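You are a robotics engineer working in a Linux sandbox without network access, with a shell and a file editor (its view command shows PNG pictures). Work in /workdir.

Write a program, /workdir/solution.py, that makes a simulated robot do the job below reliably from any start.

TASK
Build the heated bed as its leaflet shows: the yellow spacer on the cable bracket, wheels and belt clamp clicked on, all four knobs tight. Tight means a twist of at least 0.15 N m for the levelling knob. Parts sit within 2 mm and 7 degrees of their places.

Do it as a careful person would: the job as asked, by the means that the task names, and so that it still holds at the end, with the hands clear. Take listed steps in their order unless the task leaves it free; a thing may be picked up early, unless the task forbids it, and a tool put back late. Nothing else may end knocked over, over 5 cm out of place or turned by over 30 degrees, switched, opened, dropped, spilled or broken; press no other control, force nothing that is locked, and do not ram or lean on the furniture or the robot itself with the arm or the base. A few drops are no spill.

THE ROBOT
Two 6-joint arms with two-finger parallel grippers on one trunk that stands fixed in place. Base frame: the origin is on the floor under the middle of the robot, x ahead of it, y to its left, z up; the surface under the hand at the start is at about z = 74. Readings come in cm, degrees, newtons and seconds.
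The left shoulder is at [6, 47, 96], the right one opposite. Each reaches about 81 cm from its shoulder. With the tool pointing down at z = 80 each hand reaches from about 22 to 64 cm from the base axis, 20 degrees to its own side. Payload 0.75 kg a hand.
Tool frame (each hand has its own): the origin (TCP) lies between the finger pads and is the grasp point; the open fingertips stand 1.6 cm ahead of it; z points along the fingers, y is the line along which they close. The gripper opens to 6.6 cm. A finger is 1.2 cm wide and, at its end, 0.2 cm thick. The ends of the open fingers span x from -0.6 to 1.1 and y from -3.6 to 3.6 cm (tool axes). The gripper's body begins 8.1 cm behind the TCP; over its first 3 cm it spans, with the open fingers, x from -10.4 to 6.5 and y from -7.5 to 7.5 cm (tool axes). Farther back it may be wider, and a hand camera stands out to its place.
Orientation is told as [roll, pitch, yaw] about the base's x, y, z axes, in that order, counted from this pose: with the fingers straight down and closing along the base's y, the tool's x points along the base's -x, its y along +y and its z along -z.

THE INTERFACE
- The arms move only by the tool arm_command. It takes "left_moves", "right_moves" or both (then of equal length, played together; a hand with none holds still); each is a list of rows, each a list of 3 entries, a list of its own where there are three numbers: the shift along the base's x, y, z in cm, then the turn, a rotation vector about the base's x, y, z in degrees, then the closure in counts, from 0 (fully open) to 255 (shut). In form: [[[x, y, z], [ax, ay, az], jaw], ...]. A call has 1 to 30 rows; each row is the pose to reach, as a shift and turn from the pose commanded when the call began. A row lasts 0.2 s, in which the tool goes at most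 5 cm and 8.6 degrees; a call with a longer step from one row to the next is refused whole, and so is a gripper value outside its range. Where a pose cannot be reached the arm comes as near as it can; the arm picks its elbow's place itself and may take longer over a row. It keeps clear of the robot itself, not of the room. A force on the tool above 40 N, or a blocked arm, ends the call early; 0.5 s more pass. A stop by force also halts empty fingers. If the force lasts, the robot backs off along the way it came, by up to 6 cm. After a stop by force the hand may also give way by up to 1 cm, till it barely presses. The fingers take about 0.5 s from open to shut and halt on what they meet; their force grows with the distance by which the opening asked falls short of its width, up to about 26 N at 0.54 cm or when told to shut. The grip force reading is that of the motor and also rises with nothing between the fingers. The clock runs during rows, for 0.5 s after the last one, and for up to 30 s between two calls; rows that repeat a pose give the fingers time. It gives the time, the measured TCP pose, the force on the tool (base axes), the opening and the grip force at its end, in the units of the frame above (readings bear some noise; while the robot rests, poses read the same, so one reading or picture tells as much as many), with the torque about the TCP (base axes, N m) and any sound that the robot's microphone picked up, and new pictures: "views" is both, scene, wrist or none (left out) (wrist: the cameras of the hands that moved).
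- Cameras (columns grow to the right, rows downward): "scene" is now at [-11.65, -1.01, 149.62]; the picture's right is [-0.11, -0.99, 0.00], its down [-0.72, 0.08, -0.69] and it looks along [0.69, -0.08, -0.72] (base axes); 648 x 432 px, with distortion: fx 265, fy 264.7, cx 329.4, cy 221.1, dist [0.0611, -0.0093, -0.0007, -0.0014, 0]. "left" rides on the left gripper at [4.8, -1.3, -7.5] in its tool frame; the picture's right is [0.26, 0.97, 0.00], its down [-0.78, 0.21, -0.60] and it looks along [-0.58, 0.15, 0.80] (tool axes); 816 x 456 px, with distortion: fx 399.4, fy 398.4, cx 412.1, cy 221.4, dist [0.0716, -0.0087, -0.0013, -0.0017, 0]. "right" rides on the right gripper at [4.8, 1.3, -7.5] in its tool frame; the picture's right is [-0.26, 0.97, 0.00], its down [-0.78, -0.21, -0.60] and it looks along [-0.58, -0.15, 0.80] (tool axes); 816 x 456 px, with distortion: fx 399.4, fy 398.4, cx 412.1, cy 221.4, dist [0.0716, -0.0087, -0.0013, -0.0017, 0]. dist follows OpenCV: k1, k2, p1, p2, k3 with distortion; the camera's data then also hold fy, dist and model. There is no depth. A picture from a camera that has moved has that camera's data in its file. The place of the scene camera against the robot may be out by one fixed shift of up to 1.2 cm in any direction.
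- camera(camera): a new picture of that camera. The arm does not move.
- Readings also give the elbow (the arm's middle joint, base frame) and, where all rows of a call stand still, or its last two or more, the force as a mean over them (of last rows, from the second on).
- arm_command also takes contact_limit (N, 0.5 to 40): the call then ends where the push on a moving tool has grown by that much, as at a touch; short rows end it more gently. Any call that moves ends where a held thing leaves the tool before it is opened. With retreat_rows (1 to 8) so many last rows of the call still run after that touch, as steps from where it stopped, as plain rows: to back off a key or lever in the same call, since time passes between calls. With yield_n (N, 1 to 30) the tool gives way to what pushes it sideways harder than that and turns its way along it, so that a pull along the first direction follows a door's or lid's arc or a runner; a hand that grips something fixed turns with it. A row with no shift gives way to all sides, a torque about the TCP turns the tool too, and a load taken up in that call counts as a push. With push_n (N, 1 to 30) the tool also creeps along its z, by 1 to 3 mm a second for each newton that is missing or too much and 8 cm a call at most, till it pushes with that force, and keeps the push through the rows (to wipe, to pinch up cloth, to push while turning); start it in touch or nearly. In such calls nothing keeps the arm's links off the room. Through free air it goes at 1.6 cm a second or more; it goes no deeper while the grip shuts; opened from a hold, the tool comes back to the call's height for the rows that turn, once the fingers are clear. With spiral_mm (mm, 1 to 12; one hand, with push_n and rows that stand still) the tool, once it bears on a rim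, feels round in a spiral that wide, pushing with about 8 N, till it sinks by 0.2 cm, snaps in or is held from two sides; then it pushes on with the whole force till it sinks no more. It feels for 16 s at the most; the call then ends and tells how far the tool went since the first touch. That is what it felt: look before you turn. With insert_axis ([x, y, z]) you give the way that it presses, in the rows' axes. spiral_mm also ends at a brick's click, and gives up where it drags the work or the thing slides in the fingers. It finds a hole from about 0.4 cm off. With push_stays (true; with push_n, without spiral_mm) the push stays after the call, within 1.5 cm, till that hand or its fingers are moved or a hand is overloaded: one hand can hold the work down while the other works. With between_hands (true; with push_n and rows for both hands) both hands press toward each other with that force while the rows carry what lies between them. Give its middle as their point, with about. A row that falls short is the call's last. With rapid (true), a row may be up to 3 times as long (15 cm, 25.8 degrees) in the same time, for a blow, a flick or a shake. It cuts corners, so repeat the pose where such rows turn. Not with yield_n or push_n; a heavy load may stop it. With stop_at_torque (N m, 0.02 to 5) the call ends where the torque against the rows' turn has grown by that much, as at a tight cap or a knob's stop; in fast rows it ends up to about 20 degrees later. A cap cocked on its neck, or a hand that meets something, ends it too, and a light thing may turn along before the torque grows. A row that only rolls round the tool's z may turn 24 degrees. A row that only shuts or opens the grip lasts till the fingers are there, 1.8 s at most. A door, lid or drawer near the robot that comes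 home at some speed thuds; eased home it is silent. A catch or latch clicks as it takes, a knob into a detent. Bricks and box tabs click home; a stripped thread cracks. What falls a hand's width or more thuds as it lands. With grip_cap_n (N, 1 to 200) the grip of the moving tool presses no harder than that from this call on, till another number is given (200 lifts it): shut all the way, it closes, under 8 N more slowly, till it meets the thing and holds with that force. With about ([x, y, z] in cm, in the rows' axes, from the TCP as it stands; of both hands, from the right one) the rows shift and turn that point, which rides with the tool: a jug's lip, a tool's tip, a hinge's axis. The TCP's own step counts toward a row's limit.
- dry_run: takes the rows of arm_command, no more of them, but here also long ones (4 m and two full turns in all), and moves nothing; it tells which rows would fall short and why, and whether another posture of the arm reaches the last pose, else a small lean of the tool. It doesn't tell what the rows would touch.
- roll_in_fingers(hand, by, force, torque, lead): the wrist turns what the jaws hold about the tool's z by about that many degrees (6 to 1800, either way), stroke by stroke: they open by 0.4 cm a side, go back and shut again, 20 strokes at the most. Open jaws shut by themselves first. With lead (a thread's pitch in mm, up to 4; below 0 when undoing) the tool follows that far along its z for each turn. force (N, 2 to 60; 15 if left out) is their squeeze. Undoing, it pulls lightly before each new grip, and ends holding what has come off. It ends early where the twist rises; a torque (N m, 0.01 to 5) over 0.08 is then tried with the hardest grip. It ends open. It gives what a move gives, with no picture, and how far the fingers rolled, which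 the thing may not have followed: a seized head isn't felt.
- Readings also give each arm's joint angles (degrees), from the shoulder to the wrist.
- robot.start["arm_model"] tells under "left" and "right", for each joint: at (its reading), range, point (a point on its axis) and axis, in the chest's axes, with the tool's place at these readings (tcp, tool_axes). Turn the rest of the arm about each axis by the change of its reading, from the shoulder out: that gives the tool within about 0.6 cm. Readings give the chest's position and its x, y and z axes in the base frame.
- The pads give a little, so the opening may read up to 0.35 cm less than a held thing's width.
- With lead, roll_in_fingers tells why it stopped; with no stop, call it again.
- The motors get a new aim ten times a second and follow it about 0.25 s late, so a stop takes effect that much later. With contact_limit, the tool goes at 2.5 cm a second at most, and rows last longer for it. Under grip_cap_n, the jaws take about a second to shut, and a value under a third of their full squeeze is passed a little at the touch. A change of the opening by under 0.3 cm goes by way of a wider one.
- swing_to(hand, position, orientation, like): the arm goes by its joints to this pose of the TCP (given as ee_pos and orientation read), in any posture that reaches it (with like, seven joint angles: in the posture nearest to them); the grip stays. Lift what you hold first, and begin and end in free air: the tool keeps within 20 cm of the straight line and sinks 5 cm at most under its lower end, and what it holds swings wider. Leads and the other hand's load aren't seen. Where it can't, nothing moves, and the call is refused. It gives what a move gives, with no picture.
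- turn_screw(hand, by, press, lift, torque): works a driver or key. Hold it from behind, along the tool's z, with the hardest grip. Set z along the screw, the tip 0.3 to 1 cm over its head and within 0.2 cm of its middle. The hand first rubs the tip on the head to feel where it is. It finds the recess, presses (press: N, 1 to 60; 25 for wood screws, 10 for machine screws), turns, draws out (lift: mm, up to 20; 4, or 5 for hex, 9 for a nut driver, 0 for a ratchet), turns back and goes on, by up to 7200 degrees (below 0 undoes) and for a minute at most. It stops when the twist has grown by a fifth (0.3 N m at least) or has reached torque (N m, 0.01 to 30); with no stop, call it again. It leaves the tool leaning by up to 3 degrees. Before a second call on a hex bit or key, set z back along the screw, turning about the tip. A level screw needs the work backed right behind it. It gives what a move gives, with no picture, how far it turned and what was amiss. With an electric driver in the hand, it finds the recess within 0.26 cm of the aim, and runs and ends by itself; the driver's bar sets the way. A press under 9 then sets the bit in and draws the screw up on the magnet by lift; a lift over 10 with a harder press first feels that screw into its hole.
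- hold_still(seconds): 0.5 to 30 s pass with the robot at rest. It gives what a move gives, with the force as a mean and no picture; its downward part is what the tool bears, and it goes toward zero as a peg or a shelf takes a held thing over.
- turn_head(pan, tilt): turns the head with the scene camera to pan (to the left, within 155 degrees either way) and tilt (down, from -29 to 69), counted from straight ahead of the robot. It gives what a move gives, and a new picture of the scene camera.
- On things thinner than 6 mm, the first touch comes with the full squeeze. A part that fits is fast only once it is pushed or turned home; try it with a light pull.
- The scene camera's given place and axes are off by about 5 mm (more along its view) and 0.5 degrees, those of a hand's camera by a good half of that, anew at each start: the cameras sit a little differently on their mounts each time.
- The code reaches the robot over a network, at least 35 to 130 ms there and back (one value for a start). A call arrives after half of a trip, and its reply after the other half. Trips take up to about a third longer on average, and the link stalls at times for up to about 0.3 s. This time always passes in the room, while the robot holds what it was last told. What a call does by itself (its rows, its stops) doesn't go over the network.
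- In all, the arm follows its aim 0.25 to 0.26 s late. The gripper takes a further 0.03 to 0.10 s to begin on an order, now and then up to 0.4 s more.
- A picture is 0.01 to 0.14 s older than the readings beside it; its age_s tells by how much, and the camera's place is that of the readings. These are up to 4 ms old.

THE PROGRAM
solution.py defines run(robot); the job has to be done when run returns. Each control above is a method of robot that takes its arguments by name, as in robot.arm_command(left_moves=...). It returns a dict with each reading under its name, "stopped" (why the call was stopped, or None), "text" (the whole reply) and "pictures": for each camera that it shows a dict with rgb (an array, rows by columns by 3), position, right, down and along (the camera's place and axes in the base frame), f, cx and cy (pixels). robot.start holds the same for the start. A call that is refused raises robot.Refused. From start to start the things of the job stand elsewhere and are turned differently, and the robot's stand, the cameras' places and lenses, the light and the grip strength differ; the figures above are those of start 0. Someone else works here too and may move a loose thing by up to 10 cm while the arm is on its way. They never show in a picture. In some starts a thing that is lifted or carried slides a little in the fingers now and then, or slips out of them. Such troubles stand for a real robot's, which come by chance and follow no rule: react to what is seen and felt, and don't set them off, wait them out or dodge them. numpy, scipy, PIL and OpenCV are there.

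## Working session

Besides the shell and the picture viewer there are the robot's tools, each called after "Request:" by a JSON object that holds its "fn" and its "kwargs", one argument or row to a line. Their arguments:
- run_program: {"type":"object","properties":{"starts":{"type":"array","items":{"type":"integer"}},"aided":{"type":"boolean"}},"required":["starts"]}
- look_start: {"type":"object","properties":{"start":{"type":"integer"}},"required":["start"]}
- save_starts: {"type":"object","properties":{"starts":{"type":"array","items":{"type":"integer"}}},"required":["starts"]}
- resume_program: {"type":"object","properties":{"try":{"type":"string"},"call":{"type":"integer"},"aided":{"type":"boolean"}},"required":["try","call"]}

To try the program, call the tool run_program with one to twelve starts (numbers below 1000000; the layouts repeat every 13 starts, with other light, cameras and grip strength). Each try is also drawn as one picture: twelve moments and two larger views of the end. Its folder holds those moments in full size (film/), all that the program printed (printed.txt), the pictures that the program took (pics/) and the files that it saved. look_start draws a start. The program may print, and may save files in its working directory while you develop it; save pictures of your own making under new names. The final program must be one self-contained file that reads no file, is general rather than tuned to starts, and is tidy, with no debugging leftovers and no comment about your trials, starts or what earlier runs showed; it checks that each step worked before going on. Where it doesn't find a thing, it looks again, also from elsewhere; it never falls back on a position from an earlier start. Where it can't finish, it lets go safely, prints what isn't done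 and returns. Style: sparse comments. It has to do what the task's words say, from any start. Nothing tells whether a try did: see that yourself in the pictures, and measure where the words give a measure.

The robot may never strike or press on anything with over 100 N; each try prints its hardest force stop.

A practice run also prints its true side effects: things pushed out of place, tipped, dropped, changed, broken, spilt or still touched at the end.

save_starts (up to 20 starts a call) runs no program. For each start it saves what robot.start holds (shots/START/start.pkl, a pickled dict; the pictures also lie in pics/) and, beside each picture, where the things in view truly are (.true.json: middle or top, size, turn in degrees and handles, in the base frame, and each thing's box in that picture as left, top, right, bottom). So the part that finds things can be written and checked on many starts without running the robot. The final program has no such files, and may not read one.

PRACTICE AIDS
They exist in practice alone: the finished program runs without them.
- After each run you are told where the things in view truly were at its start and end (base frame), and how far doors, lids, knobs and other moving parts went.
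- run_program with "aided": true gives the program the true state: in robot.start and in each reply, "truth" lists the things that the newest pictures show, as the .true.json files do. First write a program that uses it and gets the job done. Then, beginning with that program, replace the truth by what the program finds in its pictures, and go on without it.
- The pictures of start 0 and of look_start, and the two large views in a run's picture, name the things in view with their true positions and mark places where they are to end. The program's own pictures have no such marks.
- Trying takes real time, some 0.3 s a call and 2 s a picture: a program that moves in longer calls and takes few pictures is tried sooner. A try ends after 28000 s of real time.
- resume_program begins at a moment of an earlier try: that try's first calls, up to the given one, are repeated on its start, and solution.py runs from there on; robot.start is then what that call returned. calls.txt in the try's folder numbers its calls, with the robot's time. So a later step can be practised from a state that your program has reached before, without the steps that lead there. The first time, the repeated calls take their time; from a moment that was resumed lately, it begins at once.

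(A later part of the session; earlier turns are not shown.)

```bash
cd /workdir; grep -B14 -A6 TROUBLE runs/027_start43/out.txt | cut -c1-220; cat src/s9_job.py
```

```text
[120]   short [-0.14  0.17  0.  ] [3.  0.1 3.1]
[125]   bed [ 0.14  0.   -0.01  0.06 -0.04  0.9 ] 0.76 807
[126] ASIDE carriage left lean 0 skew 0 w 2.5 [51.72 29.74 75.93] -> [35.2 34.6 75.8] 20 t 230.1
[128]   track carriage [-0.05  0.02  0.   -0.24  0.09  0.1 ] 0.79 238
[130]   track carriage [ 0.    0.01  0.02 -0.03 -0.05  0.02] 0.74 211
[131]    land [ 0.43 -0.04  0.2  -0.17 -0.24  0.09] 2.5 [ 0.   -0.01  0.45  0.    0.24  0.  ]
[132]    land [ 0.12  0.04 -0.01  0.01  0.08  0.08] 0.6 [ 0.   -0.07  0.12  0.    0.09  0.  ]
[133]   gripped 2.51 tips [0.15 0.02 0.  ]
[136]   load [-0.02 -0.07 -0.02  0.27  0.17 -0.04] 0.59 0 [0.59, 0.57, 0.53, 0.25, 0.54, 0.25, 0.54, 0.1, 0.0, 0.0]
[137]    land [ 0.02  0.03 -0.27 -0.06  0.29 -0.04] 1.8 [ 0.   -0.53  0.11  0.    0.22  0.  ]
[138]    land [-0.08  0.   -0.04  0.03  0.39  0.05] 0.4 [ 0.   -0.07 -0.02  0.   -0.1   0.  ]
[139]   lowered [ 0.02 -0.03  1.59 -0.06  0.19  0.07] [-1.   0.4  7. ]
[140]   lowered [ 0.09 -0.04  1.31 -0.15 -0.02  0.07] [-2.6  1.7 21.5]
[141] STOPPED arm_command stopped in row 6 (left hand): the force on the tool passed its limit at 40 N (the readings are from after the 
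[141] TROUBLE the left arm stopped: stopped in row 6 (left hand): the force on the tool passed its limit at 40 N (the readings are from after the stop); the commanded pose is now the measured one t 259.2
[146]   bed [ 0.11 -0.07  0.   -0.   -0.08  0.  ] 0.63 858
[149]   load [ 0.   -0.07  0.07  5.92 -0.28  0.7 ] 0.53 0 [0.53, 0.2, 0.0, 0.0, 0.49, 0.2, 0.0, 0.0, 0.0, 0.0]
[150]    land [0.02 0.25 0.13 0.32 0.22 0.27] 1.2 [ 0.    0.17  0.01  0.   -0.44  0.  ]
[151]    land [-0.15  0.21 -0.08  0.52  0.57  0.27] 1.1 [ 0.   -0.08 -0.1   0.   -0.34  0.  ]
[152]    land [ 0.1  -0.01  0.01 -0.05 -0.03  0.08] 0.3 [ 0.   -0.05  0.12  0.    0.01  0.  ]
[153]   lowered [ 0.17 -0.04  1.88 -0.14 -0.21  0.09] [-3.1  2.2  8.7]


# ---------------------------------------------------------------- the job

class Job(Handler):
    EASY_REACH, FULL_REACH = 57.2, 58.4
    STROKE_END, TIP_CLEARANCE, TIGHT = 150.0, 0.75, 0.27

    # ------------------------------------------------------------ bringing the plate within reach

    def stretches(self, poses):
        """How far from a shoulder the work still to do lies, for plates at these rows of x, y and yaw."""
        needs = [(complex(*seat.T[:2, 3]), self.arms, 0) for seat in self.steps[-1] if not seat.fast]
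        needs += [(0, [self.nearer(thing.middle)], 0.6) for thing in self.loose if thing.kind is CARRIAGE]
        middles, turns = poses[:, :2] @ [1, 1j], np.exp(1j * np.radians(poses[:, 2]))
        return np.array([np.min([abs(middles + point * turns - complex(*shoulder(arm.side)[:2])) for arm in arms], axis=0)
                         - allowance for point, arms, allowance in needs])

    def bed_in_reach(self):
        return self.stretches(np.array([[*self.bed.T[:2, 3], yaw_of(self.bed.T)]])).max() < self.FULL_REACH

    def plan_pull(self):
        """The best pull on a screw, as (cost, grip, shift, the area swept, the parts in the way)."""
        shifts, pulls, plans = grid(10, 0.5)[:, :2], [], []
        for seat in self.steps[-1]:
            if not seat.part:
                ends = trailed(self.bed.T, seat.T[:2, 3], shifts)
                far = self.stretches(ends)
                cost = (np.maximum(far - self.EASY_REACH, 0) + 15 * np.maximum(far - self.FULL_REACH + 0.5, 0)).sum(axis=0)
                cost += 0.15 * norm(shifts, axis=1) + 0.05 * np.abs(ends[:, 2] - yaw_of(self.bed.T))
                pulls += [(cost[k] + max(0, 37 - ends[k, 0]), seat, shifts[k]) for k in np.argsort(cost)[:250]
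                          if norm(shifts[k]) > 0.9]
        slab, room = Shape(), self.room(self.bed)
        slab.solid(PLATE.corners[0])
        allowed = grown(self.chart.maybe_bare, 0.4) | grown(footprint(self.bed), 0.6)
        parts = {thing: grown(footprint(thing), 0.6) for thing in self.loose}
        grips = {seat: self.grips(Thing(SCREW, self.bed.T @ flat(*seat.T[:2, 3], 0)), (0, 10, 20), room)
                 for seat in self.steps[-1]}
        for cost, seat, shift in sorted(pulls, key=lambda pull: pull[0]):
            if plans and cost > min(plan[0] for plan in plans):
                break
            stages = trailed(self.bed.T, seat.T[:2, 3], np.outer([0.33, 0.66, 1], shift))
            swept = footprint(*[Thing(None, flat(x, y, TABLE, yaw), slab) for x, y, yaw in stages])
            grip = next((grip for grip in grips[seat]
                         if grip.arm.reaches(shifted(grip.tool, (*shift, 0)), REACH - 1)), None)
            if grip and np.sum(swept > allowed) < 20:
                in_way = [thing for thing, area in parts.items() if np.any(area & swept)]
                plans.append((cost + 0.1 * grip.cost + 2.5 * len(in_way), grip, shift, swept, in_way))
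        if not plans:
            raise Trouble("the plate cannot be brought within reach")
        return min(plans, key=lambda plan: plan[0])

    def pull_bed(self):
        cost, grip, shift, swept, in_way = self.plan_pull()
        say('PULL', grip.arm.name, grip.lean, grip.thing.T[:2, 3], shift, round(cost, 1), [t.kind.name for t in in_way], 'bed', self.bed.T[:2, 3], round(yaw_of(self.bed.T), 1), 't', self.link.reply['t'])
        if in_way:
            if not self.move_aside(in_way[:1], grown(swept, 3.0)) and not self.move_aside(in_way[:1], swept):
                raise Trouble(f"the {in_way[0].kind.name} is in the plate's way")
            self.lost = in_way[0].kind is CARRIAGE
            return
        arm, screw = grip.arm, inv(self.bed.T) @ grip.thing.T
        self.use(arm)
        arm.set_jaw(OPEN)
        arm.travel(self.backed_off(grip.tool, 6.0))
        self.track_bed(arm.look(), 0.8, 3)
        grip.thing.T = self.bed.T @ screw
        self.close_on(grip)
        start = arm.tool
        target = shifted(start, (*shift, 0))
        arm.move(target, step=0.7, free=False)
        for _ in range(2):
            short = (target - arm.tool)[:3, 3] * [1, 1, 0]
            say('  short', short, arm.read('force'))
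            if 0.4 < norm(short) < 3:
                arm.push(short, 0.4)
        x, y, yaw = trailed(self.bed.T, screw[:2, 3], (arm.tool - start)[None, :2, 3])[0]
        self.bed.T = flat(x, y, TABLE, yaw)
        arm.move(arm.tool, free=False)
        arm.grip(OPEN)
        arm.lift(3.0)
        view = self.view_from(arm, self.bed.T[:3, 3], 26)
        self.track_bed(view or arm.look(), 2.5, 10)

    # ------------------------------------------------------------ mounting

    def inspect(self, seat, view):
        """How high the seat's part stands over its place in the view; it has to be on its peg."""
        thing = seat.part
        yaw = yaw_of(inv(self.bed.T) @ thing.T)
        if seat.kind.period > 30:
            yaw -= wrap(yaw, seat.kind.period)
        bed = self.track_bed(view, 0.8, 5)
        place = bed @ seat.T @ flat(0, 0, 0, yaw)
        thing.T = shifted(place, max(0.0, 0.45 - seat.turned / 5000) * (seat.kind is KNOB) * UP)
        found = self.refit(view, thing, 0.3, 15 if seat.kind is KNOB else 3, 1, 0.3)
        off = difference(found.T, place)
        say(' SEAT', seat.name, off, round(found.match, 2), found.count, 't', self.link.reply['t'])
        if found.match < 0.4 or norm(off[:2]) > 0.25 or abs(off[5]) > 5 + 20 * (seat.kind is KNOB) or off[2] > 0.75:
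            seat.part = None
            raise Trouble(f"{seat.name} does not sit in its place")
        thing.T = self.bed.T @ seat.T @ flat(0, 0, max(off[2], 0), yaw + off[5])
        return off[2]

    def fasten(self, seat):
        """From now on the seat's part counts with the bed."""
        yaw = yaw_of(inv(self.bed.T) @ seat.part.T)
        if seat.kind in (CARRIAGE, CLAMP):
            yaw -= wrap(yaw, 180)
        seat.fast, seat.yaw, self.setbacks = True, yaw, 0
        self.bed.shape = assembly(self.seats)

    def click(self, arm, seat, place, snaps):
        """Presses the load until it snaps home."""
        self.lower(arm, place, 2.0, 0.4)
        touch = joints(arm.side, arm.aim)
        for force in (5, 10, 15):
            if self.link.snaps == snaps:
                arm.press(touch, force)
                say('  pressed', force, difference(arm.tool @ arm.held, place), self.link.snaps - snaps)
        if self.link.snaps == snaps:
            raise Trouble(f"{seat.name} would not click")
        arm.send([touch])

    def hand_over(self, arm, seat):
        self.loose.remove(arm.load)
        seat.part, seat.turned = arm.load, 0.0
        seat.part.T = arm.tool @ arm.held

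    def mount(self, grip, seat):
        arm = grip.arm
        say('MOUNT', seat.name, arm.name, 'lean', grip.lean, grip.thing.middle, round(grip.cost), 't', self.link.reply['t'])
        self.pick(grip)
        snaps = self.link.snaps
        if seat.kind in (WHEEL, CLAMP):
            try:
                self.click(arm, seat, self.mate(arm, seat), snaps)
            finally:
                if self.link.snaps > snaps:
                    self.hand_over(arm, seat)
                    self.fasten(seat)
            self.track_bed(self.release(arm), 0.8, 5)
        elif seat.kind is KNOB:
            self.mate(arm, seat)
            self.hand_over(arm, seat)
            arm.load = None
            self.stroke(arm, seat, 90)
            arm.grip(OPEN)
            arm.steady()
            self.tighten(arm, seat)
        else:
            self.lower(arm, self.mate(arm, seat), 2.0, 0.4)
            self.hand_over(arm, seat)
            if self.inspect(seat, self.release(arm)) > (0.3 if seat.kind.period else 0.65):
                seat.part = None
                raise Trouble(f"{seat.name} has not gone all the way down")
            self.fasten(seat)

    # ------------------------------------------------------------ tightening

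    def stroke(self, arm, seat, angle):
        """Turns the knob by the angle, or till it is tight, which it tells."""
        end = min(self.STROKE_END, arm.side * arm.motors()[5] + angle)
        while (left := end - arm.side * arm.motors()[5]) > 5:
            step, most = (20, 300) if seat.turned < 1350 else (10, 100) if seat.turned < 1800 else (3, 36)
            before = arm.motors()[5]
            stopped = arm.roll(min(left, most), step, stop_at_torque=0.09)
            seat.turned += arm.side * (arm.motors()[5] - before)
            say('  turned', round(seat.turned), stopped, 'Tz', arm.read('wrist_torque')[2], 'tips', apply(arm.tool, (0, 0, FINGERTIP)) - (self.bed.T @ seat.T)[:3, 3], arm.width)
            if not stopped and (seat.turned < 1200 or seat.twist(arm) < 0.11):
                seat.idle_twists.append(abs(arm.read("wrist_torque")[2]))
            elif self.nip_up(arm, seat):
                return True
        return False

    def nip_up(self, arm, seat):
        """Turns on in small steps while the knob resists; returns whether it has taken the full twist."""
        twists = [0.0]
        while arm.side * arm.motors()[5] < 163 and (len(twists) < 4 or max(twists[-3:]) > 0.08):
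            arm.roll(2.5, 2.5)
            twists.append(seat.twist(arm))
            if min(twists[-2:]) >= (self.TIGHT if len(twists) < 22 else 0.21):
                say('   twist', np.array(twists), 'idle', round(np.median(seat.idle_twists), 2))
                arm.roll(-2, 2)
                return True
        say('   twist', np.array(twists), 'idle', round(np.median(seat.idle_twists), 2), 'not yet')
        return False

    def tighten(self, arm, seat):
        """Screws down the knob that is on its screw, with open fingers over it or around it."""
        trim, tips, stalls = None, np.array([0, 0, FINGERTIP]), 0
        for _ in range(14):
            arm.roll(-self.STROKE_END - arm.side * arm.motors()[5], 23)
            self.inspect(seat, arm.look())
            q = arm.solve(arm.posed((self.bed.T @ seat.T)[:3, 3] + (self.TIP_CLEARANCE + FINGERTIP) * UP))
            q[5] = -self.STROKE_END * arm.side
            T = arm.tool_at(q)
            if arm.correction(T, tips, np.array([0.25, 0.25, 0.3, 2.5, 2.5, 10]))[0] > 1:
                trim = arm.settle(T, tips, [0.17, 0.17, 0.22, 2, 2, 10], trim=trim)
                arm.steady()
            arm.grip(0)
            if abs(arm.width + 0.12 - KNOB.pinches[0].width) > 0.45:
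                raise Trouble(f"the fingers missed {seat.name}")
            tight = self.stroke(arm, seat, 360)
            arm.grip(OPEN)
            if tight:
                arm.lift(3.0)
                stalls += 1
                if self.inspect(seat, arm.look()) < (0.38 if seat.turned > 1500 or stalls > 2 else 0.28):
                    return self.fasten(seat)
        raise Trouble(f"{seat.name} does not take to its thread")

    def resume_tightening(self, seat):
        point = (self.bed.T @ seat.T)[:3, 3]
        arm = min(self.arms, key=lambda arm: norm(point - shoulder(arm.side)))
        self.use(arm)
        arm.set_jaw(OPEN)
        arm.travel(arm.posed(point + 6.0 * UP))
        self.tighten(arm, seat)

    # ------------------------------------------------------------ the order of work

    def uncover(self, covered):
        carriage = [thing for thing in self.loose if thing.kind is CARRIAGE]
        if not self.move_aside(carriage, grown(footprint(*covered), 3.0) if covered else footprint(*carriage)):
            raise Trouble("the carriage may lie on a part, and there is no room for it")
        self.lost = True

    def clear_round(self, things):
        for thing in things:
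            near = [other for other in self.loose if other is not thing
                    and norm(other.middle - thing.middle) < other.kind.radius + 8]
            if self.move_aside(near, grown(footprint(thing), 8.0)):
                return True
        return False

    def fill(self, seat):
        """Mounts a part in the seat, or makes one move that has to come before that."""
        things = [thing for thing in self.loose if thing.kind is seat.kind]
        carriage = footprint(*[thing for thing in self.loose if thing.kind is CARRIAGE and seat.kind is not CARRIAGE])
        free = [thing for thing in things if not np.any(footprint(thing) & carriage)]
        grips = [grip for thing in free for grip in self.direct(thing, seat, self.room(thing))]
        for grip in sorted(grips, key=lambda grip: grip.cost)[:40]:
            if self.cleared(grip.arm, grip.tool):
                return self.mount(grip, seat)
        if not free and carriage.any():
            return self.uncover(things)
        if not (self.move_aside(free, seat=seat) or self.clear_round(free)):
            raise Trouble(f"the {seat.kind.name} cannot be taken" if free else f"no {seat.kind.name} was found")

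    def advance(self):
        """Does the next thing that the leaflet asks for; of a step's seats, the farthest comes first."""
        seats = next([seat for seat in step if not seat.fast] for step in self.steps if not all(s.fast for s in step))
        begun = [seat for seat in seats if seat.part]
        if begun:
            self.resume_tightening(begun[0])
        elif not self.bed_in_reach():
            self.pull_bed()
        else:
            self.fill(max(seats, key=lambda seat: min(norm((self.bed.T @ seat.T)[:3, 3] - shoulder(s)) for s in (1, -1))))

    def free_hand(self, arm):
        """Gets the hand up and away from the work; it keeps what it holds firmly."""
        if not (arm.holding and arm.load in self.loose):
            arm.load = None
            arm.grip(min(OPEN, arm.width + 1.5))
        if arm.tool[2, 3] < CRUISE:
            arm.lift(CRUISE - arm.tool[2, 3])
        if not arm.load:
            arm.set_jaw(OPEN)

    def take_stock(self):
        if self.active:
            self.free_hand(self.active)
        if self.head is None:
            self.calibrate()
            self.chart = Chart(self.overview(), self.bed)
        else:
            self.find_bed()
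        for arm in self.arms:
            if arm.load:
                self.chart.explain(self.things(arm.load))
                self.use(arm)
                self.set_down(arm)
                self.chart = Chart(self.overview(), self.bed)
        for seat in self.seats:
            if not seat.fast and seat.kind is not KNOB:
                seat.part = None
            elif not seat.fast and seat.part:
                seat.part.T = self.bed.T @ seat.T
        self.survey()
        for seat, thing in itertools.product(self.steps[-1], self.loose.copy()):
            if thing.kind is KNOB and not seat.part and norm((thing.T - self.bed.T @ seat.T)[:3, 3]) < 0.8:
                self.loose.remove(thing)
                seat.part = thing

    def work(self):
        """Goes on until every seat is done or nothing helps any more; returns whether they are done."""
        for _ in range(120):
            if all(seat.fast for seat in self.seats):
                return True
            if self.setbacks > 7:
                break
            try:
                if self.lost:
                    self.take_stock()
                    self.lost = False
                self.advance()
            except Trouble as trouble:
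                print(f"Trouble: {trouble}")
                say('TROUBLE', trouble, 't', self.link.reply['t'])
                self.lost, self.setbacks = True, self.setbacks + 1
        return False

    def build(self):
        """Tightening one knob may ease the others, so at the end each is tried once more."""
        for seat in self.steps[-1]:
            if not self.work():
                return
            say('AGAIN', seat.name)
            seat.fast, seat.part.T = False, self.bed.T @ seat.T @ flat(0, 0, 0, seat.yaw)
            self.bed.shape = assembly(self.seats)
        self.work()

    def finish(self):
        """Puts down what a hand still holds and takes both hands away."""
        for arm in sorted(self.arms, key=lambda arm: arm is not self.active):
            try:
                self.free_hand(arm)
                if arm.load:
                    self.set_down(arm)
                self.park(arm)
            except Trouble as trouble:
                print(f"Trouble: {trouble}")


def run(robot):
    job = Job(robot)
    try:
        job.build()
    finally:
        job.finish()
    missing = [seat.name for seat in job.seats if not seat.fast]
    print("Not done: " + ", ".join(missing) if missing else "The bed is built.")
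```

```bash
cd /workdir; cat src/s8_job.py
```

```text
# ---------------------------------------------------------------- looking

class Surveyor:
    """Knows where the things are."""

    POSTURES = ((0, 0, 32), (0, -18, 24), (0, 20, 22), (-75, 0, 28), (-150, 15, 24), (75, 0, 28), (150, 15, 24),
                (110, 5, 30), (35, -10, 28), (-35, 10, 26), (-110, 5, 30))
    TOURS = ((0, [(26, 4), (58, 6), (62, 24), (46, 30), (29, 27)]),
             (0, [(28, 38), (46, 40), (62, 36), (56, 16), (42, 10), (28, 14)]),
             (70, [(26, 8), (28, 30), (44, 32), (62, 28), (60, 8), (44, 8)]))

    def __init__(self, robot):
        self.link = Link(robot)
        self.arms = Arm(self.link, "left"), Arm(self.link, "right")
        self.steps = leaflet_steps()
        self.seats = [seat for step in self.steps for seat in step]
        self.bed = self.chart = self.active = self.head = None
        self.loose, self.lost = [], True
        self.setbacks, self.chance = 0, np.random.default_rng(0)

    def things(self, *left_out):
        waiting = [seat.part for seat in self.seats if seat.part and not seat.fast]
        return [thing for thing in [self.bed, *self.loose, *waiting] if thing not in left_out]

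    def screens(self, thing):
        return [(other.shape, other.T, 0.1) for other in self.things(thing)
                if self.bed in (other, thing) or norm(other.middle - thing.middle) < other.kind.radius + 9]

    def room(self, *left_out):
        return Room(np.maximum(relief(self.things(*left_out)), self.chart.heights))

    def nearer(self, point):
        return self.arms[int(point[1] < 0)]

    def park(self, arm):
        T = arm.posed(np.array([27.0, -52.0 * arm.side, 96.0]))
        if norm((arm.tool - T)[:3, 3]) > 5:
            arm.travel(T)

    def use(self, arm):
        if self.active not in (None, arm):
            self.park(self.active)
        self.active = arm

    def overview(self):
        for arm in sorted(self.arms, key=lambda arm: arm is not self.active):
            self.park(arm)
        self.active = None
        return View(self.link.call("turn_head", pan=0, tilt=50)["pictures"]["scene"], self.head)

    def view_from(self, arm, point, distance=32, roll=0, lean=-20):
        T = arm.viewing(point, distance, roll, lean)
        if T is None or T[2, 3] < CRUISE or Room(self.chart.heights).space(apply(T, gripper_points(0, OPEN))) < 3:
            return None
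        self.use(arm)
        arm.travel(T)
        return arm.look()

    # ------------------------------------------------------------ following things

    def refit(self, view, thing, radius, angle, tilt=0.4, rise=0.1):
        """The thing's pose in the view, given that it is within about the radius and the angle of where it was."""
        others, T = self.screens(thing), thing.T
        distance = norm(view.eye - T[:3, 3]) if thing.kind else view.eye[2] - T[2, 3]
        blur = float(np.clip(round(radius * 40 / distance), 1.5, 4))
        middle = pose(thing.kind.middle if thing.kind else (0, 0, 0))
        step = min(8.0, 3 * blur * distance / 400 / np.radians(norm(np.vstack(thing.shape.corners), axis=1).max()))
        turns = sorted(np.arange(-int(angle / step), int(angle / step) + 1) * step, key=abs)
        starts = [T @ middle @ flat(0, 0, 0, a) @ inv(middle) for a in turns]
        prior = belief([radius, radius, rise], [tilt, tilt, max(angle, 0.3)])
        return search(view, thing.shape, starts, grid(radius, max(radius / 20, 0.04)), blur, prior, None, others)

    def track_bed(self, view, radius, angle):
        """The bed's pose as this view has it, with the view's own small errors."""
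        for radius, angle in ((radius, angle), (2.5, 8)):
            found = self.refit(view, self.bed, radius, angle, tilt=0.25)
            say('  bed', difference(found.T, self.bed.T), round(found.match, 2), found.count)
            if found.match >= 0.4 and found.count >= 15:
                self.bed.T = flat(*found.T[:2, 3], TABLE, yaw_of(found.T))
                return found.T
        raise Trouble("the plate is not where it was seen")

    def track(self, view, thing, radius, angle):
        """Updates where a loose thing lies. Returns how much higher it seems, which is the arm's own error."""
        level, angle = thing.T[2, 3], min(angle, thing.kind.period / 2)
        if thing.kind is CARRIAGE:
            found = self.refit(view, thing, radius, angle, tilt=3, rise=0.5)
        else:
            T = self.refit(view, thing, radius, angle, tilt=0.5, rise=0.02).T
            found = fit(view, thing.shape, T, belief([0.3, 0.3, 0.2], [0.5, 0.5, 2]), None, (2, 1.5, 1.5),
                        self.screens(thing))
        say('  track', thing.kind.name, difference(found.T, thing.T), round(found.match, 2), found.count)
        if found.match < 0.5 or found.count < 25:
            raise Trouble(f"the {thing.kind.name} is not where it was seen")
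        yaw = yaw_of(found.T if thing.kind.period else thing.T)
        thing.T = found.T if thing.kind is CARRIAGE else flat(*found.T[:2, 3], level, yaw)
        return found.T[2, 3] - thing.T[2, 3]

    def track_load(self, arm, view, radius):
        """Updates how the load sits in the fingers, where it may have slid down; returns whether it was seen."""
        thing, tool = arm.load, arm.tool
        if not arm.holding:
            raise Trouble(f"the {thing.kind.name} has slipped out")
        view.screens = [(shape, T, -0.03) for shape, T, _ in view.screens]
        lever = np.eye(6)
        lever[:3, 3:] = np.radians(np.cross(np.eye(3), (tool @ arm.held)[:3, :3] @ arm.pinch.point).T)
        turns = [1, 2, 5 if thing.kind is KNOB else 1.5]
        prior, fits = lever.T @ belief([0.3, 0.15, 0.06], turns, tool[:3, :3]) @ lever, []
        for slide in (0, -0.2, 0.2, 0.4, 0.7):
            start, mean = (shifted(tool @ held, -slide * UP) for held in (arm.held, arm.first_held))
            found = search(view, thing.shape, [start], grid(radius, 0.04, tool[:3, :2].T), 1.5, prior, mean)
            for T in (found.T, start):
                sharp = fit(view, thing.shape, T, prior, mean, (1.5, 1.5))
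                fits.append(((sharp.match - 0.05 * bool(slide)) * (found.match >= 0.4), slide, sharp.T))
        view.screens = [(shape, T, arm.doubt) for shape, T, _ in view.screens]
        score, slide, T = max(fits, key=lambda item: item[0])
        say('  load', difference(inv(tool) @ T, arm.held), round(score, 2), slide, [round(f[0], 2) for f in fits])
        if score > 0:
            arm.held, thing.T = inv(tool) @ T, T
            arm.first_held = arm.held if slide else arm.first_held
        return score > 0

    # ------------------------------------------------------------ finding things

    def calibrate(self):
        """Finds the plate, and learns the errors of both arms from how their cameras see it."""
        scene = self.overview()
        found = plate_in_scene(scene)
        T = by_connector(scene, found.T) if found.count else None
        if T is None:
            raise Trouble("the plate was not found")
        self.bed, sights = Thing(None, flat(*T[:2, 3], TABLE, yaw_of(T)), PLATE), []
        self.chart = Chart(scene, self.bed)
        for arm in self.arms:
            count, arm.doubt = 0, 0.5
            for roll, lean, distance in self.POSTURES:
                view = self.view_from(arm, self.bed.T[:3, 3], distance, roll, lean) if count < 7 else None
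                if view is None:
                    continue
                found = fit_plate(view, arm.tool, self.bed.T, (9, 4, 3, 2)[min(count, 3)])
                if found.match >= 0.42:
                    sights.append(sight_of(arm, view, found))
                    self.bed.T, errors = solve_calibration(self.arms, sights, self.bed.T)
                    count += 1
                say(' calib', arm.name, roll, lean, round(found.match, 2), found.count)
            say(' calibration', count, arm.calibration, errors.round(1) if count else '')
            if count < 5 or np.sum(errors > 5) > 1:
                raise Trouble(f"the {self.active.name} hand's views of the plate disagree")
            arm.doubt = 0.12
        found = fit(scene, PLATE, self.bed.T, belief([3, 3, 0.01], [0.01, 0.01, 3]), spans=(6, 5, 4, 4))
        self.head = self.bed.T @ inv(found.T) @ scene.camera

    def find_bed(self):
        scene = self.overview()
        found = plate_in_scene(scene)
        if not found.count:
            raise Trouble("the plate was not found")
        before = self.bed.T
        T = flat(*found.T[:2, 3], TABLE, yaw_of(before) + wrap(yaw_of(found.T) - yaw_of(before), 90))
        if norm(difference(T, before) / [1, 1, 1, 3, 3, 3]) > 1.5:
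            turned = by_connector(scene, T)
            self.bed.T = T if turned is None else turned
        self.chart = Chart(scene, self.bed)
        arm = next(arm for arm in (self.nearer(T[:3, 3]), *self.arms) if not arm.load)
        view = self.view_from(arm, self.bed.T[:3, 3], 28)
        if view is None:
            raise Trouble("the plate is out of the hands' sight")
        self.track_bed(view, 1.5, 4)

    def find_carriage(self, view):
        """Looks closely at what may be the carriage in the view; returns whether it was."""
        for T in carriage_guesses(view, self.chart.table):
            close = self.view_from(self.nearer(T[:3, 3]), T[:3, 3], 30)
            starts = [pose(view.cast(view.project(T[:3, 3]), TABLE + z), T[:3, :3] @ rot_z(yaw))
                      for z in (1.0, 2.8) for yaw in (0, 90) if close]
            fits = [self.refit(close, Thing(CARRIAGE, start), 3.0, 8, 6, 1) for start in starts]
            say(' carriage?', T[:3, 3], [(round(f.match, 2), f.count) for f in fits])
            found = max(fits, key=lambda found: found.match * (found.count > 120), default=Fit(T))
            if found.match > 0.5 and found.count > 120:
                self.loose.append(Thing(CARRIAGE, found.T))
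                self.chart.explain(self.things())
                return True
        return False

    def sightings(self, view, kind):
        """The parts of this kind that the view shows on the table or on the bed, each with how well it matches."""
        floors = np.maximum(cv2.medianBlur(relief([self.bed]), 5), TABLE)
        for pixel, size in patches(view, kind):
            for z in TABLE + np.array([DECK + CARRIAGE_TOP, PLATE_TOP, 0]):
                middle = view.cast(pixel, z + kind.middle[2])
                if on_map(floors, middle) > z - 0.1 and (z < TABLE + 1 or self.steps[2][0].fast):
                    break
            thing = Thing(kind, pose(middle - kind.middle))
            expected = cv2.contourArea(cv2.convexHull(np.float32(view.project(apply(thing.T, kind.corners)))))
            if norm(middle - view.eye) < 55 and on_map(self.chart.area, middle) and 0.25 < size / expected < 2:
                found = self.refit(view, thing, 1.0, kind.period / 2)
                thing.T = flat(*found.T[:2, 3], z, yaw_of(found.T))
                share = colour_share(view, thing, self.screens(thing)) if kind.shape.colour else 1
                if found.count >= 35 and found.match * min(1, share / 0.8) > 0.55:
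                    yield found.match, thing

    def survey(self):
        """Finds all the loose parts anew, from more sides as long as some are missing."""
        first = self.nearer(np.mean([thing.middle for thing in self.loose], axis=0)) if self.loose else self.arms[0]
        self.loose, seen = [], []
        wanted = {kind: sum(seat.kind is kind and not seat.part for seat in self.seats) for kind in KINDS}
        self.chart.explain(self.things())
        no_carriage = wanted.pop(CARRIAGE) and not self.find_carriage(self.chart.view)

        def best(kind, least):
            chosen = []
            for match, thing in sorted(seen, key=lambda item: -item[0]):
                if thing.kind is kind and match > least and all(norm(thing.middle - c.middle) > 1.4 for c in chosen):
                    chosen.append(thing)
            return chosen[:wanted[kind]]

        stops = [(arm, (x, -y * arm.side, TABLE), roll) for roll, points in self.TOURS
                 for arm in sorted(self.arms, key=lambda arm: arm is not first) for x, y in points]
        for k, (arm, point, roll) in enumerate(stops):
            missing = [kind for kind in wanted if len(best(kind, 0.67 if k < 10 else 0.6)) < wanted[kind]]
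            view = self.view_from(arm, point, roll=roll) if missing or no_carriage else None
            if view and no_carriage:
                no_carriage = not self.find_carriage(view)
            for kind in missing if view else []:
                seen += self.sightings(view, kind)
        self.loose += [thing for kind in wanted for thing in best(kind, 0)]
        self.chart.explain(self.things())
        say('SURVEY', ' '.join(f'{t.kind.name[:3]}{t.middle[:2].round(1)}' for t in self.loose), 'missing', [k.name for k in missing])


# ---------------------------------------------------------------- handling

class Handler(Surveyor):
    """Takes things from place to place."""

    # Offsets from a peg, outward and sideways; the tool tends outward as it comes down.
    AIMS = [*[(-0.06, 0)] * 3, (-0.16, 0), (0.04, 0), (-0.06, 0.11), (-0.06, -0.11), *circle((-0.06, 0), 0.2, 7)]

    def rate(self, arm, tool, points, room, slack=0.0):
        """The cost of a tool pose, or None where it is out of reach or hits something."""
        if not (arm.reaches(tool, REACH - 0.3 + slack) and arm.reaches(shifted(tool, 6 * UP), REACH + 0.4 + slack)):
            return None
        points = apply(tool, points) + slack * UP
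        space = room.space(points) if points[-600:, 2].min() > TABLE + 1 else 0
        q = arm.solve(tool)
        strain = np.interp(stretch(arm.side, tool), (57, 58.2, 60), (0, 3, 30))
        return (3 - space) ** 2 * 5 + abs(q[5]) / 25 + abs(q[3]) / 10 + strain if space else None

    def grips(self, thing, leans, room, any_way=False):
        """The possible ways to take the thing, cheapest first: with its first pinch and squarely, or in any way."""
        grips, pinches = [], thing.kind.pinches
        skews = (0, 12, -12, 24, -24, 36, -36) if any_way and len(pinches) > 1 else (0,)
        for pinch, skew in itertools.product(pinches if any_way else pinches[:1], skews):
            points = gripper_points(pinch.width, pinch.opening(skew))
            for arm, lean, facing in itertools.product(self.arms, leans, pinch.headings):
                grip = Grip(arm, thing, pinch, facing, lean, skew)
                cost = self.rate(arm, grip.tool, points, room)
                if cost is not None:
                    grip.cost += cost + 3 * pinches.index(pinch) + self.setbacks * self.chance.uniform(0, 10)
                    grips.append(grip)
        return sorted(grips, key=lambda grip: grip.cost)

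    def ends(self, arm, pinch, hold, places, room, slack=0.0):
        """The first of the places, given as (cost, place), that suit this hold; the best comes first."""
        points = gripper_points(pinch.width, pinch.width + 1.1)
        rated = ((cost, self.rate(arm, place @ hold, points, room, slack), place) for cost, place in places
                 if stretch(arm.side, place @ hold) < REACH + 1)
        fitting = itertools.islice(((a + b, place) for a, b, place in rated if b is not None), 80)
        return sorted(fitting, key=lambda item: item[0])

    def places_at(self, seat):
        return [(0, self.bed.T @ T) for T in seat.turns()]

    def cleared(self, arm, tool):
        if tool[0, 3] > 36:
            return True
        self.use(arm)
        return arm.allowed(tool)

    def direct(self, thing, seat, room):
        """The grips that bring the thing to the seat, cheapest first."""
        grips, ends = [], {}
        for grip in self.grips(thing, range(-seat.kind.lean, seat.kind.lean + 1, 5), room):
            key = (grip.arm, grip.lean) if seat.kind.period <= 30 else grip
            if key not in ends:
                ends[key] = self.ends(grip.arm, grip.pinch, grip.hold, self.places_at(seat), room)
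            if ends[key]:
                grip.cost += ends[key][0][0]
                grips.append(grip)
        return sorted(grips, key=lambda grip: grip.cost)

    def free_places(self, thing, keep_out, bound_for=None):
        """Where the thing could be set down, best first, as (cost, place).

        Bound for one of some arms, given with a cost each, it has to come within its reach and may stand on the plate.
        """
        heights, kind = relief(self.things(thing)), thing.kind
        floors = [(0.0, 0, self.chart.bare * (heights == 0))]
        if kind is CARRIAGE:
            floors.append((REST_TOP, 6, self.chart.low * (heights == 0)))
        elif bound_for:
            plate = grown(footprint(self.bed), 1.0 * (kind is KNOB))
            floors.append((PLATE_TOP, 15 if kind is WHEEL else 3, plate * (heights < TABLE + PLATE_TOP + 0.01)))
        middle = kind.middle * [1, 1, 0]
        outline = map_points(0)[footprint(Thing(kind, pose((40, 0, 1) - middle))) > 0] - (40, 0, 0)
        outline, places = outline[np.linspace(0, len(outline) - 1, 150).astype(int)], []
        for level, extra, floor in floors:
            depth, every = depth_in(floor * (keep_out == 0)), 3 if level == PLATE_TOP else 6
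            spots = map_points(TABLE + level)[::every, ::every][depth[::every, ::every] > 1.2]
            reach = [(norm((spots - shoulder(arm.side))[:, :2], axis=1), cost)
                     for arm, cost in (bound_for or dict.fromkeys(self.arms, 0)).items()]
            costs = np.min([cost + np.maximum(far - 54, 0) + 1e3 * (far > 58.5) for far, cost in reach], axis=0)
            costs += extra + np.maximum(30 - spots[:, 0], 0) + 0.15 * norm(spots - thing.middle, axis=1)
            usable = (costs < 1e3) & (spots[:, 0] > 25.5)
            spots, costs = spots[usable], costs[usable]
            for yaw in range(0, 360, 30 if kind is KNOB else 15):
                clear = on_map(depth, spots[:, None] + outline @ rot_z(yaw).T).min(axis=1)
                rated = costs + 4 * np.maximum(3 - clear, 0)
                places += [(rated[k], spots[k], yaw) for k in np.flatnonzero(clear > 0.7)]
        places.sort(key=lambda item: item[0])
        return [(cost, flat(*spot, yaw) @ pose(-middle)) for cost, spot, yaw in places[:8000]]

    def move_aside(self, things, keep_out=0, seat=None):
        """Takes one of the things to a free place, from which it can get to the seat if one is given.

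        Returns whether there was a way.
        """
        plans, bound_for = [], None
        if seat:
            there = Thing(seat.kind, self.bed.T @ seat.T)
            bound_for = {grip.arm: grip.cost for grip in self.direct(there, seat, self.room())[::-1]}
        for thing in things:
            room, places, tried = self.room(thing), self.free_places(thing, keep_out, bound_for), []
            for grip in self.grips(thing, range(0, 26 if thing.kind is CARRIAGE else 51, 5), room, any_way=True)[:150]:
                key = grip.arm, grip.pinch, grip.lean
                if key not in tried and len(tried) < 6 and self.cleared(grip.arm, grip.tool):
                    tried.append(key)
                    ends = self.ends(grip.arm, grip.pinch, grip.hold, places, room)
                    plans += [(grip.cost + cost, grip, place, room) for cost, place in ends[:40:2]]
        checked = []
        for cost, grip, place, room in sorted(plans, key=lambda plan: plan[0])[:60]:
            onward = [onward.cost for onward in self.direct(Thing(seat.kind, place), seat, room)] if seat else [0]
            if onward and self.cleared(grip.arm, place @ grip.hold):
                checked.append((cost + onward[0], grip, place))
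            if len(checked) == (6 if seat else 1):
                break
        if checked:
            cost, grip, place = min(checked, key=lambda plan: plan[0])
            say('ASIDE', grip.thing.kind.name, grip.arm.name, 'lean', grip.lean, 'skew', grip.skew, 'w', grip.pinch.width, grip.thing.middle, '->', place[:3, 3], round(cost), 't', self.link.reply['t'])
            self.pick(grip)
            self.put(grip.arm, place)
        return bool(checked)

    def set_down(self, arm):
        thing = arm.load
        for _, place in self.ends(arm, arm.pinch, inv(arm.held), self.free_places(thing, 0), self.room(thing)):
            if self.cleared(arm, place @ inv(arm.held)):
                return self.put(arm, place)
        raise Trouble(f"there is no room for the {thing.kind.name}")

    # ------------------------------------------------------------ taking and leaving

    @staticmethod
    def backed_off(tool, distance):
        back = tool @ pose((0, 0, -distance))
        return shifted(back, max(0.0, 0.9 * distance - (back - tool)[2, 3]) * UP)

    def close_on(self, grip):
        arm, pinch = grip.arm, grip.pinch
        arm.set_jaw(pinch.opening(grip.skew))
        tip = np.array([pinch.pad, 0, FINGERTIP])
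        arm.settle(grip.tool, tip, [0.2, 0.2, 0.15, 2, 2, 2])
        arm.grip(0)
        say('  gripped', arm.width, 'tips', apply(arm.tool, tip) - apply(grip.thing.T, pinch.point))
        if not max(-0.45, -pinch.width / 2) < arm.width + 0.12 - pinch.width < 0.45 + abs(grip.skew) / 25:
            raise Trouble(f"the fingers missed the {grip.thing.kind.name}")

    def take(self, grip):
        arm, thing = grip.arm, grip.thing
        self.use(arm)
        arm.set_jaw(OPEN)
        for distance, radius in ((9.0, 2.0), (4.5, 1.2))[thing.kind is not CARRIAGE:]:
            arm.travel(self.backed_off(grip.tool, distance))
            higher = self.track(arm.look(), thing, radius, 15)
        thing.T = shifted(thing.T, np.clip(higher, -0.12, 0.35) * UP)
        self.close_on(grip)

    def pick(self, grip):
        arm = grip.arm
        self.take(grip)
        held = inv(arm.tool) @ grip.tool @ inv(grip.hold)
        arm.held = arm.first_held = shifted(held, -apply(held, grip.pinch.point) * [0, 1, 0])
        arm.load, arm.pinch = grip.thing, grip.pinch
        arm.lift(3.0)

    def release(self, arm):
        """Lets go, and looks at the place from above."""
        kind, tool = arm.load.kind, arm.tool
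        arm.load.T, arm.load = tool @ arm.held, None
        arm.grip(min(OPEN, arm.width + 1.1))
        arm.lift(kind.height + 0.6)
        arm.set_jaw(OPEN)
        arm.move(self.backed_off(tool, 4.5))
        return arm.look()

    def put(self, arm, place):
        thing, tool = arm.load, place @ inv(arm.held)
        arm.travel(shifted(tool, 3.5 * UP))
        self.track_load(arm, arm.look(), 0.5)
        tool = place @ inv(arm.held)
        arm.settle(shifted(tool, 0.35 * UP), arm.held[:3, 3], [0.3, 0.3, 0.15, 2, 2, 6], tries=3)
        self.lower(arm, place if place[2, 3] < TABLE + 1 else shifted(place, -REST_TOP * UP), 0.7, 0.15)
        view = self.release(arm)
        thing.T = flat(*thing.T[:2, 3], place[2, 3], yaw_of(thing.T))
        if thing.kind is not CARRIAGE:
            self.track(view, thing, 1.2, 20)

    @staticmethod
    def lower(arm, place, most, step):
        """Lets the load down, by the most at a time, till it has got to the place or bears lightly on something."""
        gap = (arm.tool @ arm.held - place)[2, 3]
        for _ in range(5):
            depth = min(max(gap, 0) + 0.3, most)
            arm.push(-depth * UP, step)
            before, gap = gap, (arm.tool @ arm.held - place)[2, 3]
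            say('  lowered', difference(arm.tool @ arm.held, place), arm.read('force'))
            if gap < 0.1 or before - gap < 0.3 * depth:
                break

    def watch(self, arm, slide, radius, angle):
        """Looks at the load and the bed. Returns the bed's pose, and whether the hand could stay where it was."""
        view = arm.look()
        if not self.track_load(arm, view, slide) and not self.track_load(arm, view, 1.2):
            raise Trouble(f"the {arm.load.kind.name} has shifted in the fingers")
        seen = len(edges_in(view, self.bed.shape, self.bed.T, self.screens(self.bed))[0]) >= 50
        if not seen:
            here = arm.tool
            arm.travel(shifted(here, 9.0 * unit(here[:3, 0] * [1, 1, 0]) + max(0.0, CRUISE - here[2, 3]) * UP))
            view = arm.look()
        return self.track_bed(view, radius, angle), seen

    def mate(self, arm, seat):
        """Brings the load over its peg and down until it has entered; returns its place."""
        thing, kind = arm.load, seat.kind
        ends = self.ends(arm, arm.pinch, inv(arm.held), self.places_at(seat), self.room(thing), 0.5)
        place = next((place for _, place in ends if self.cleared(arm, place @ inv(arm.held))), None)
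        if place is None:
            raise Trouble(f"{seat.name} cannot be reached with this grip")
        home = inv(self.bed.T) @ place

        def tool_at(bed, height):
            return shifted(bed @ home, height * UP) @ inv(arm.held)

        arm.travel(tool_at(self.bed.T, seat.entry + 3.5))
        bed, stayed = self.watch(arm, 0.5, 0.8, 3)
        tolerance = [0.07, 0.07, 0.2, 2.5, 2.5, {CARRIAGE: 0.3, BRACKET: 1.0, CLAMP: 1.5}.get(kind, 6.0)]
        trim = aimed = None
        outward = rot_z(heading(place[:3, 3] - shoulder(arm.side)))
        for attempt, offset in enumerate(self.AIMS):
            hover = shifted(tool_at(bed, seat.entry + 0.45), outward @ (*offset, 0))
            if not stayed:
                arm.move(shifted(hover, 3.0 * UP))
            landed = stayed and attempt > 0
            trim = trim + arm.solve(aimed) - arm.solve(hover) if landed else trim
            trim, aimed = arm.settle(hover, arm.held[:3, 3], tolerance, trim=trim, landed=landed), hover
            if attempt or not stayed:
                arm.land(hover, trim, 0, sink=1.05, rise=2.45)
                off = difference(arm.tool @ arm.held, bed @ home)
                say('  peck', attempt, off, arm.read('force'), 'IN' if off[2] < seat.entry - 0.3 else 'BLOCKED')
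                if off[2] < seat.entry - 0.3:
                    return bed @ home
                arm.unload()
                arm.land(hover, trim, 0)
            bed, stayed = self.watch(arm, 0.15, *((0.4, 1.5) if attempt or not stayed else (0.15, 0.5)))
        raise Trouble(f"{seat.name} would not go on")
```

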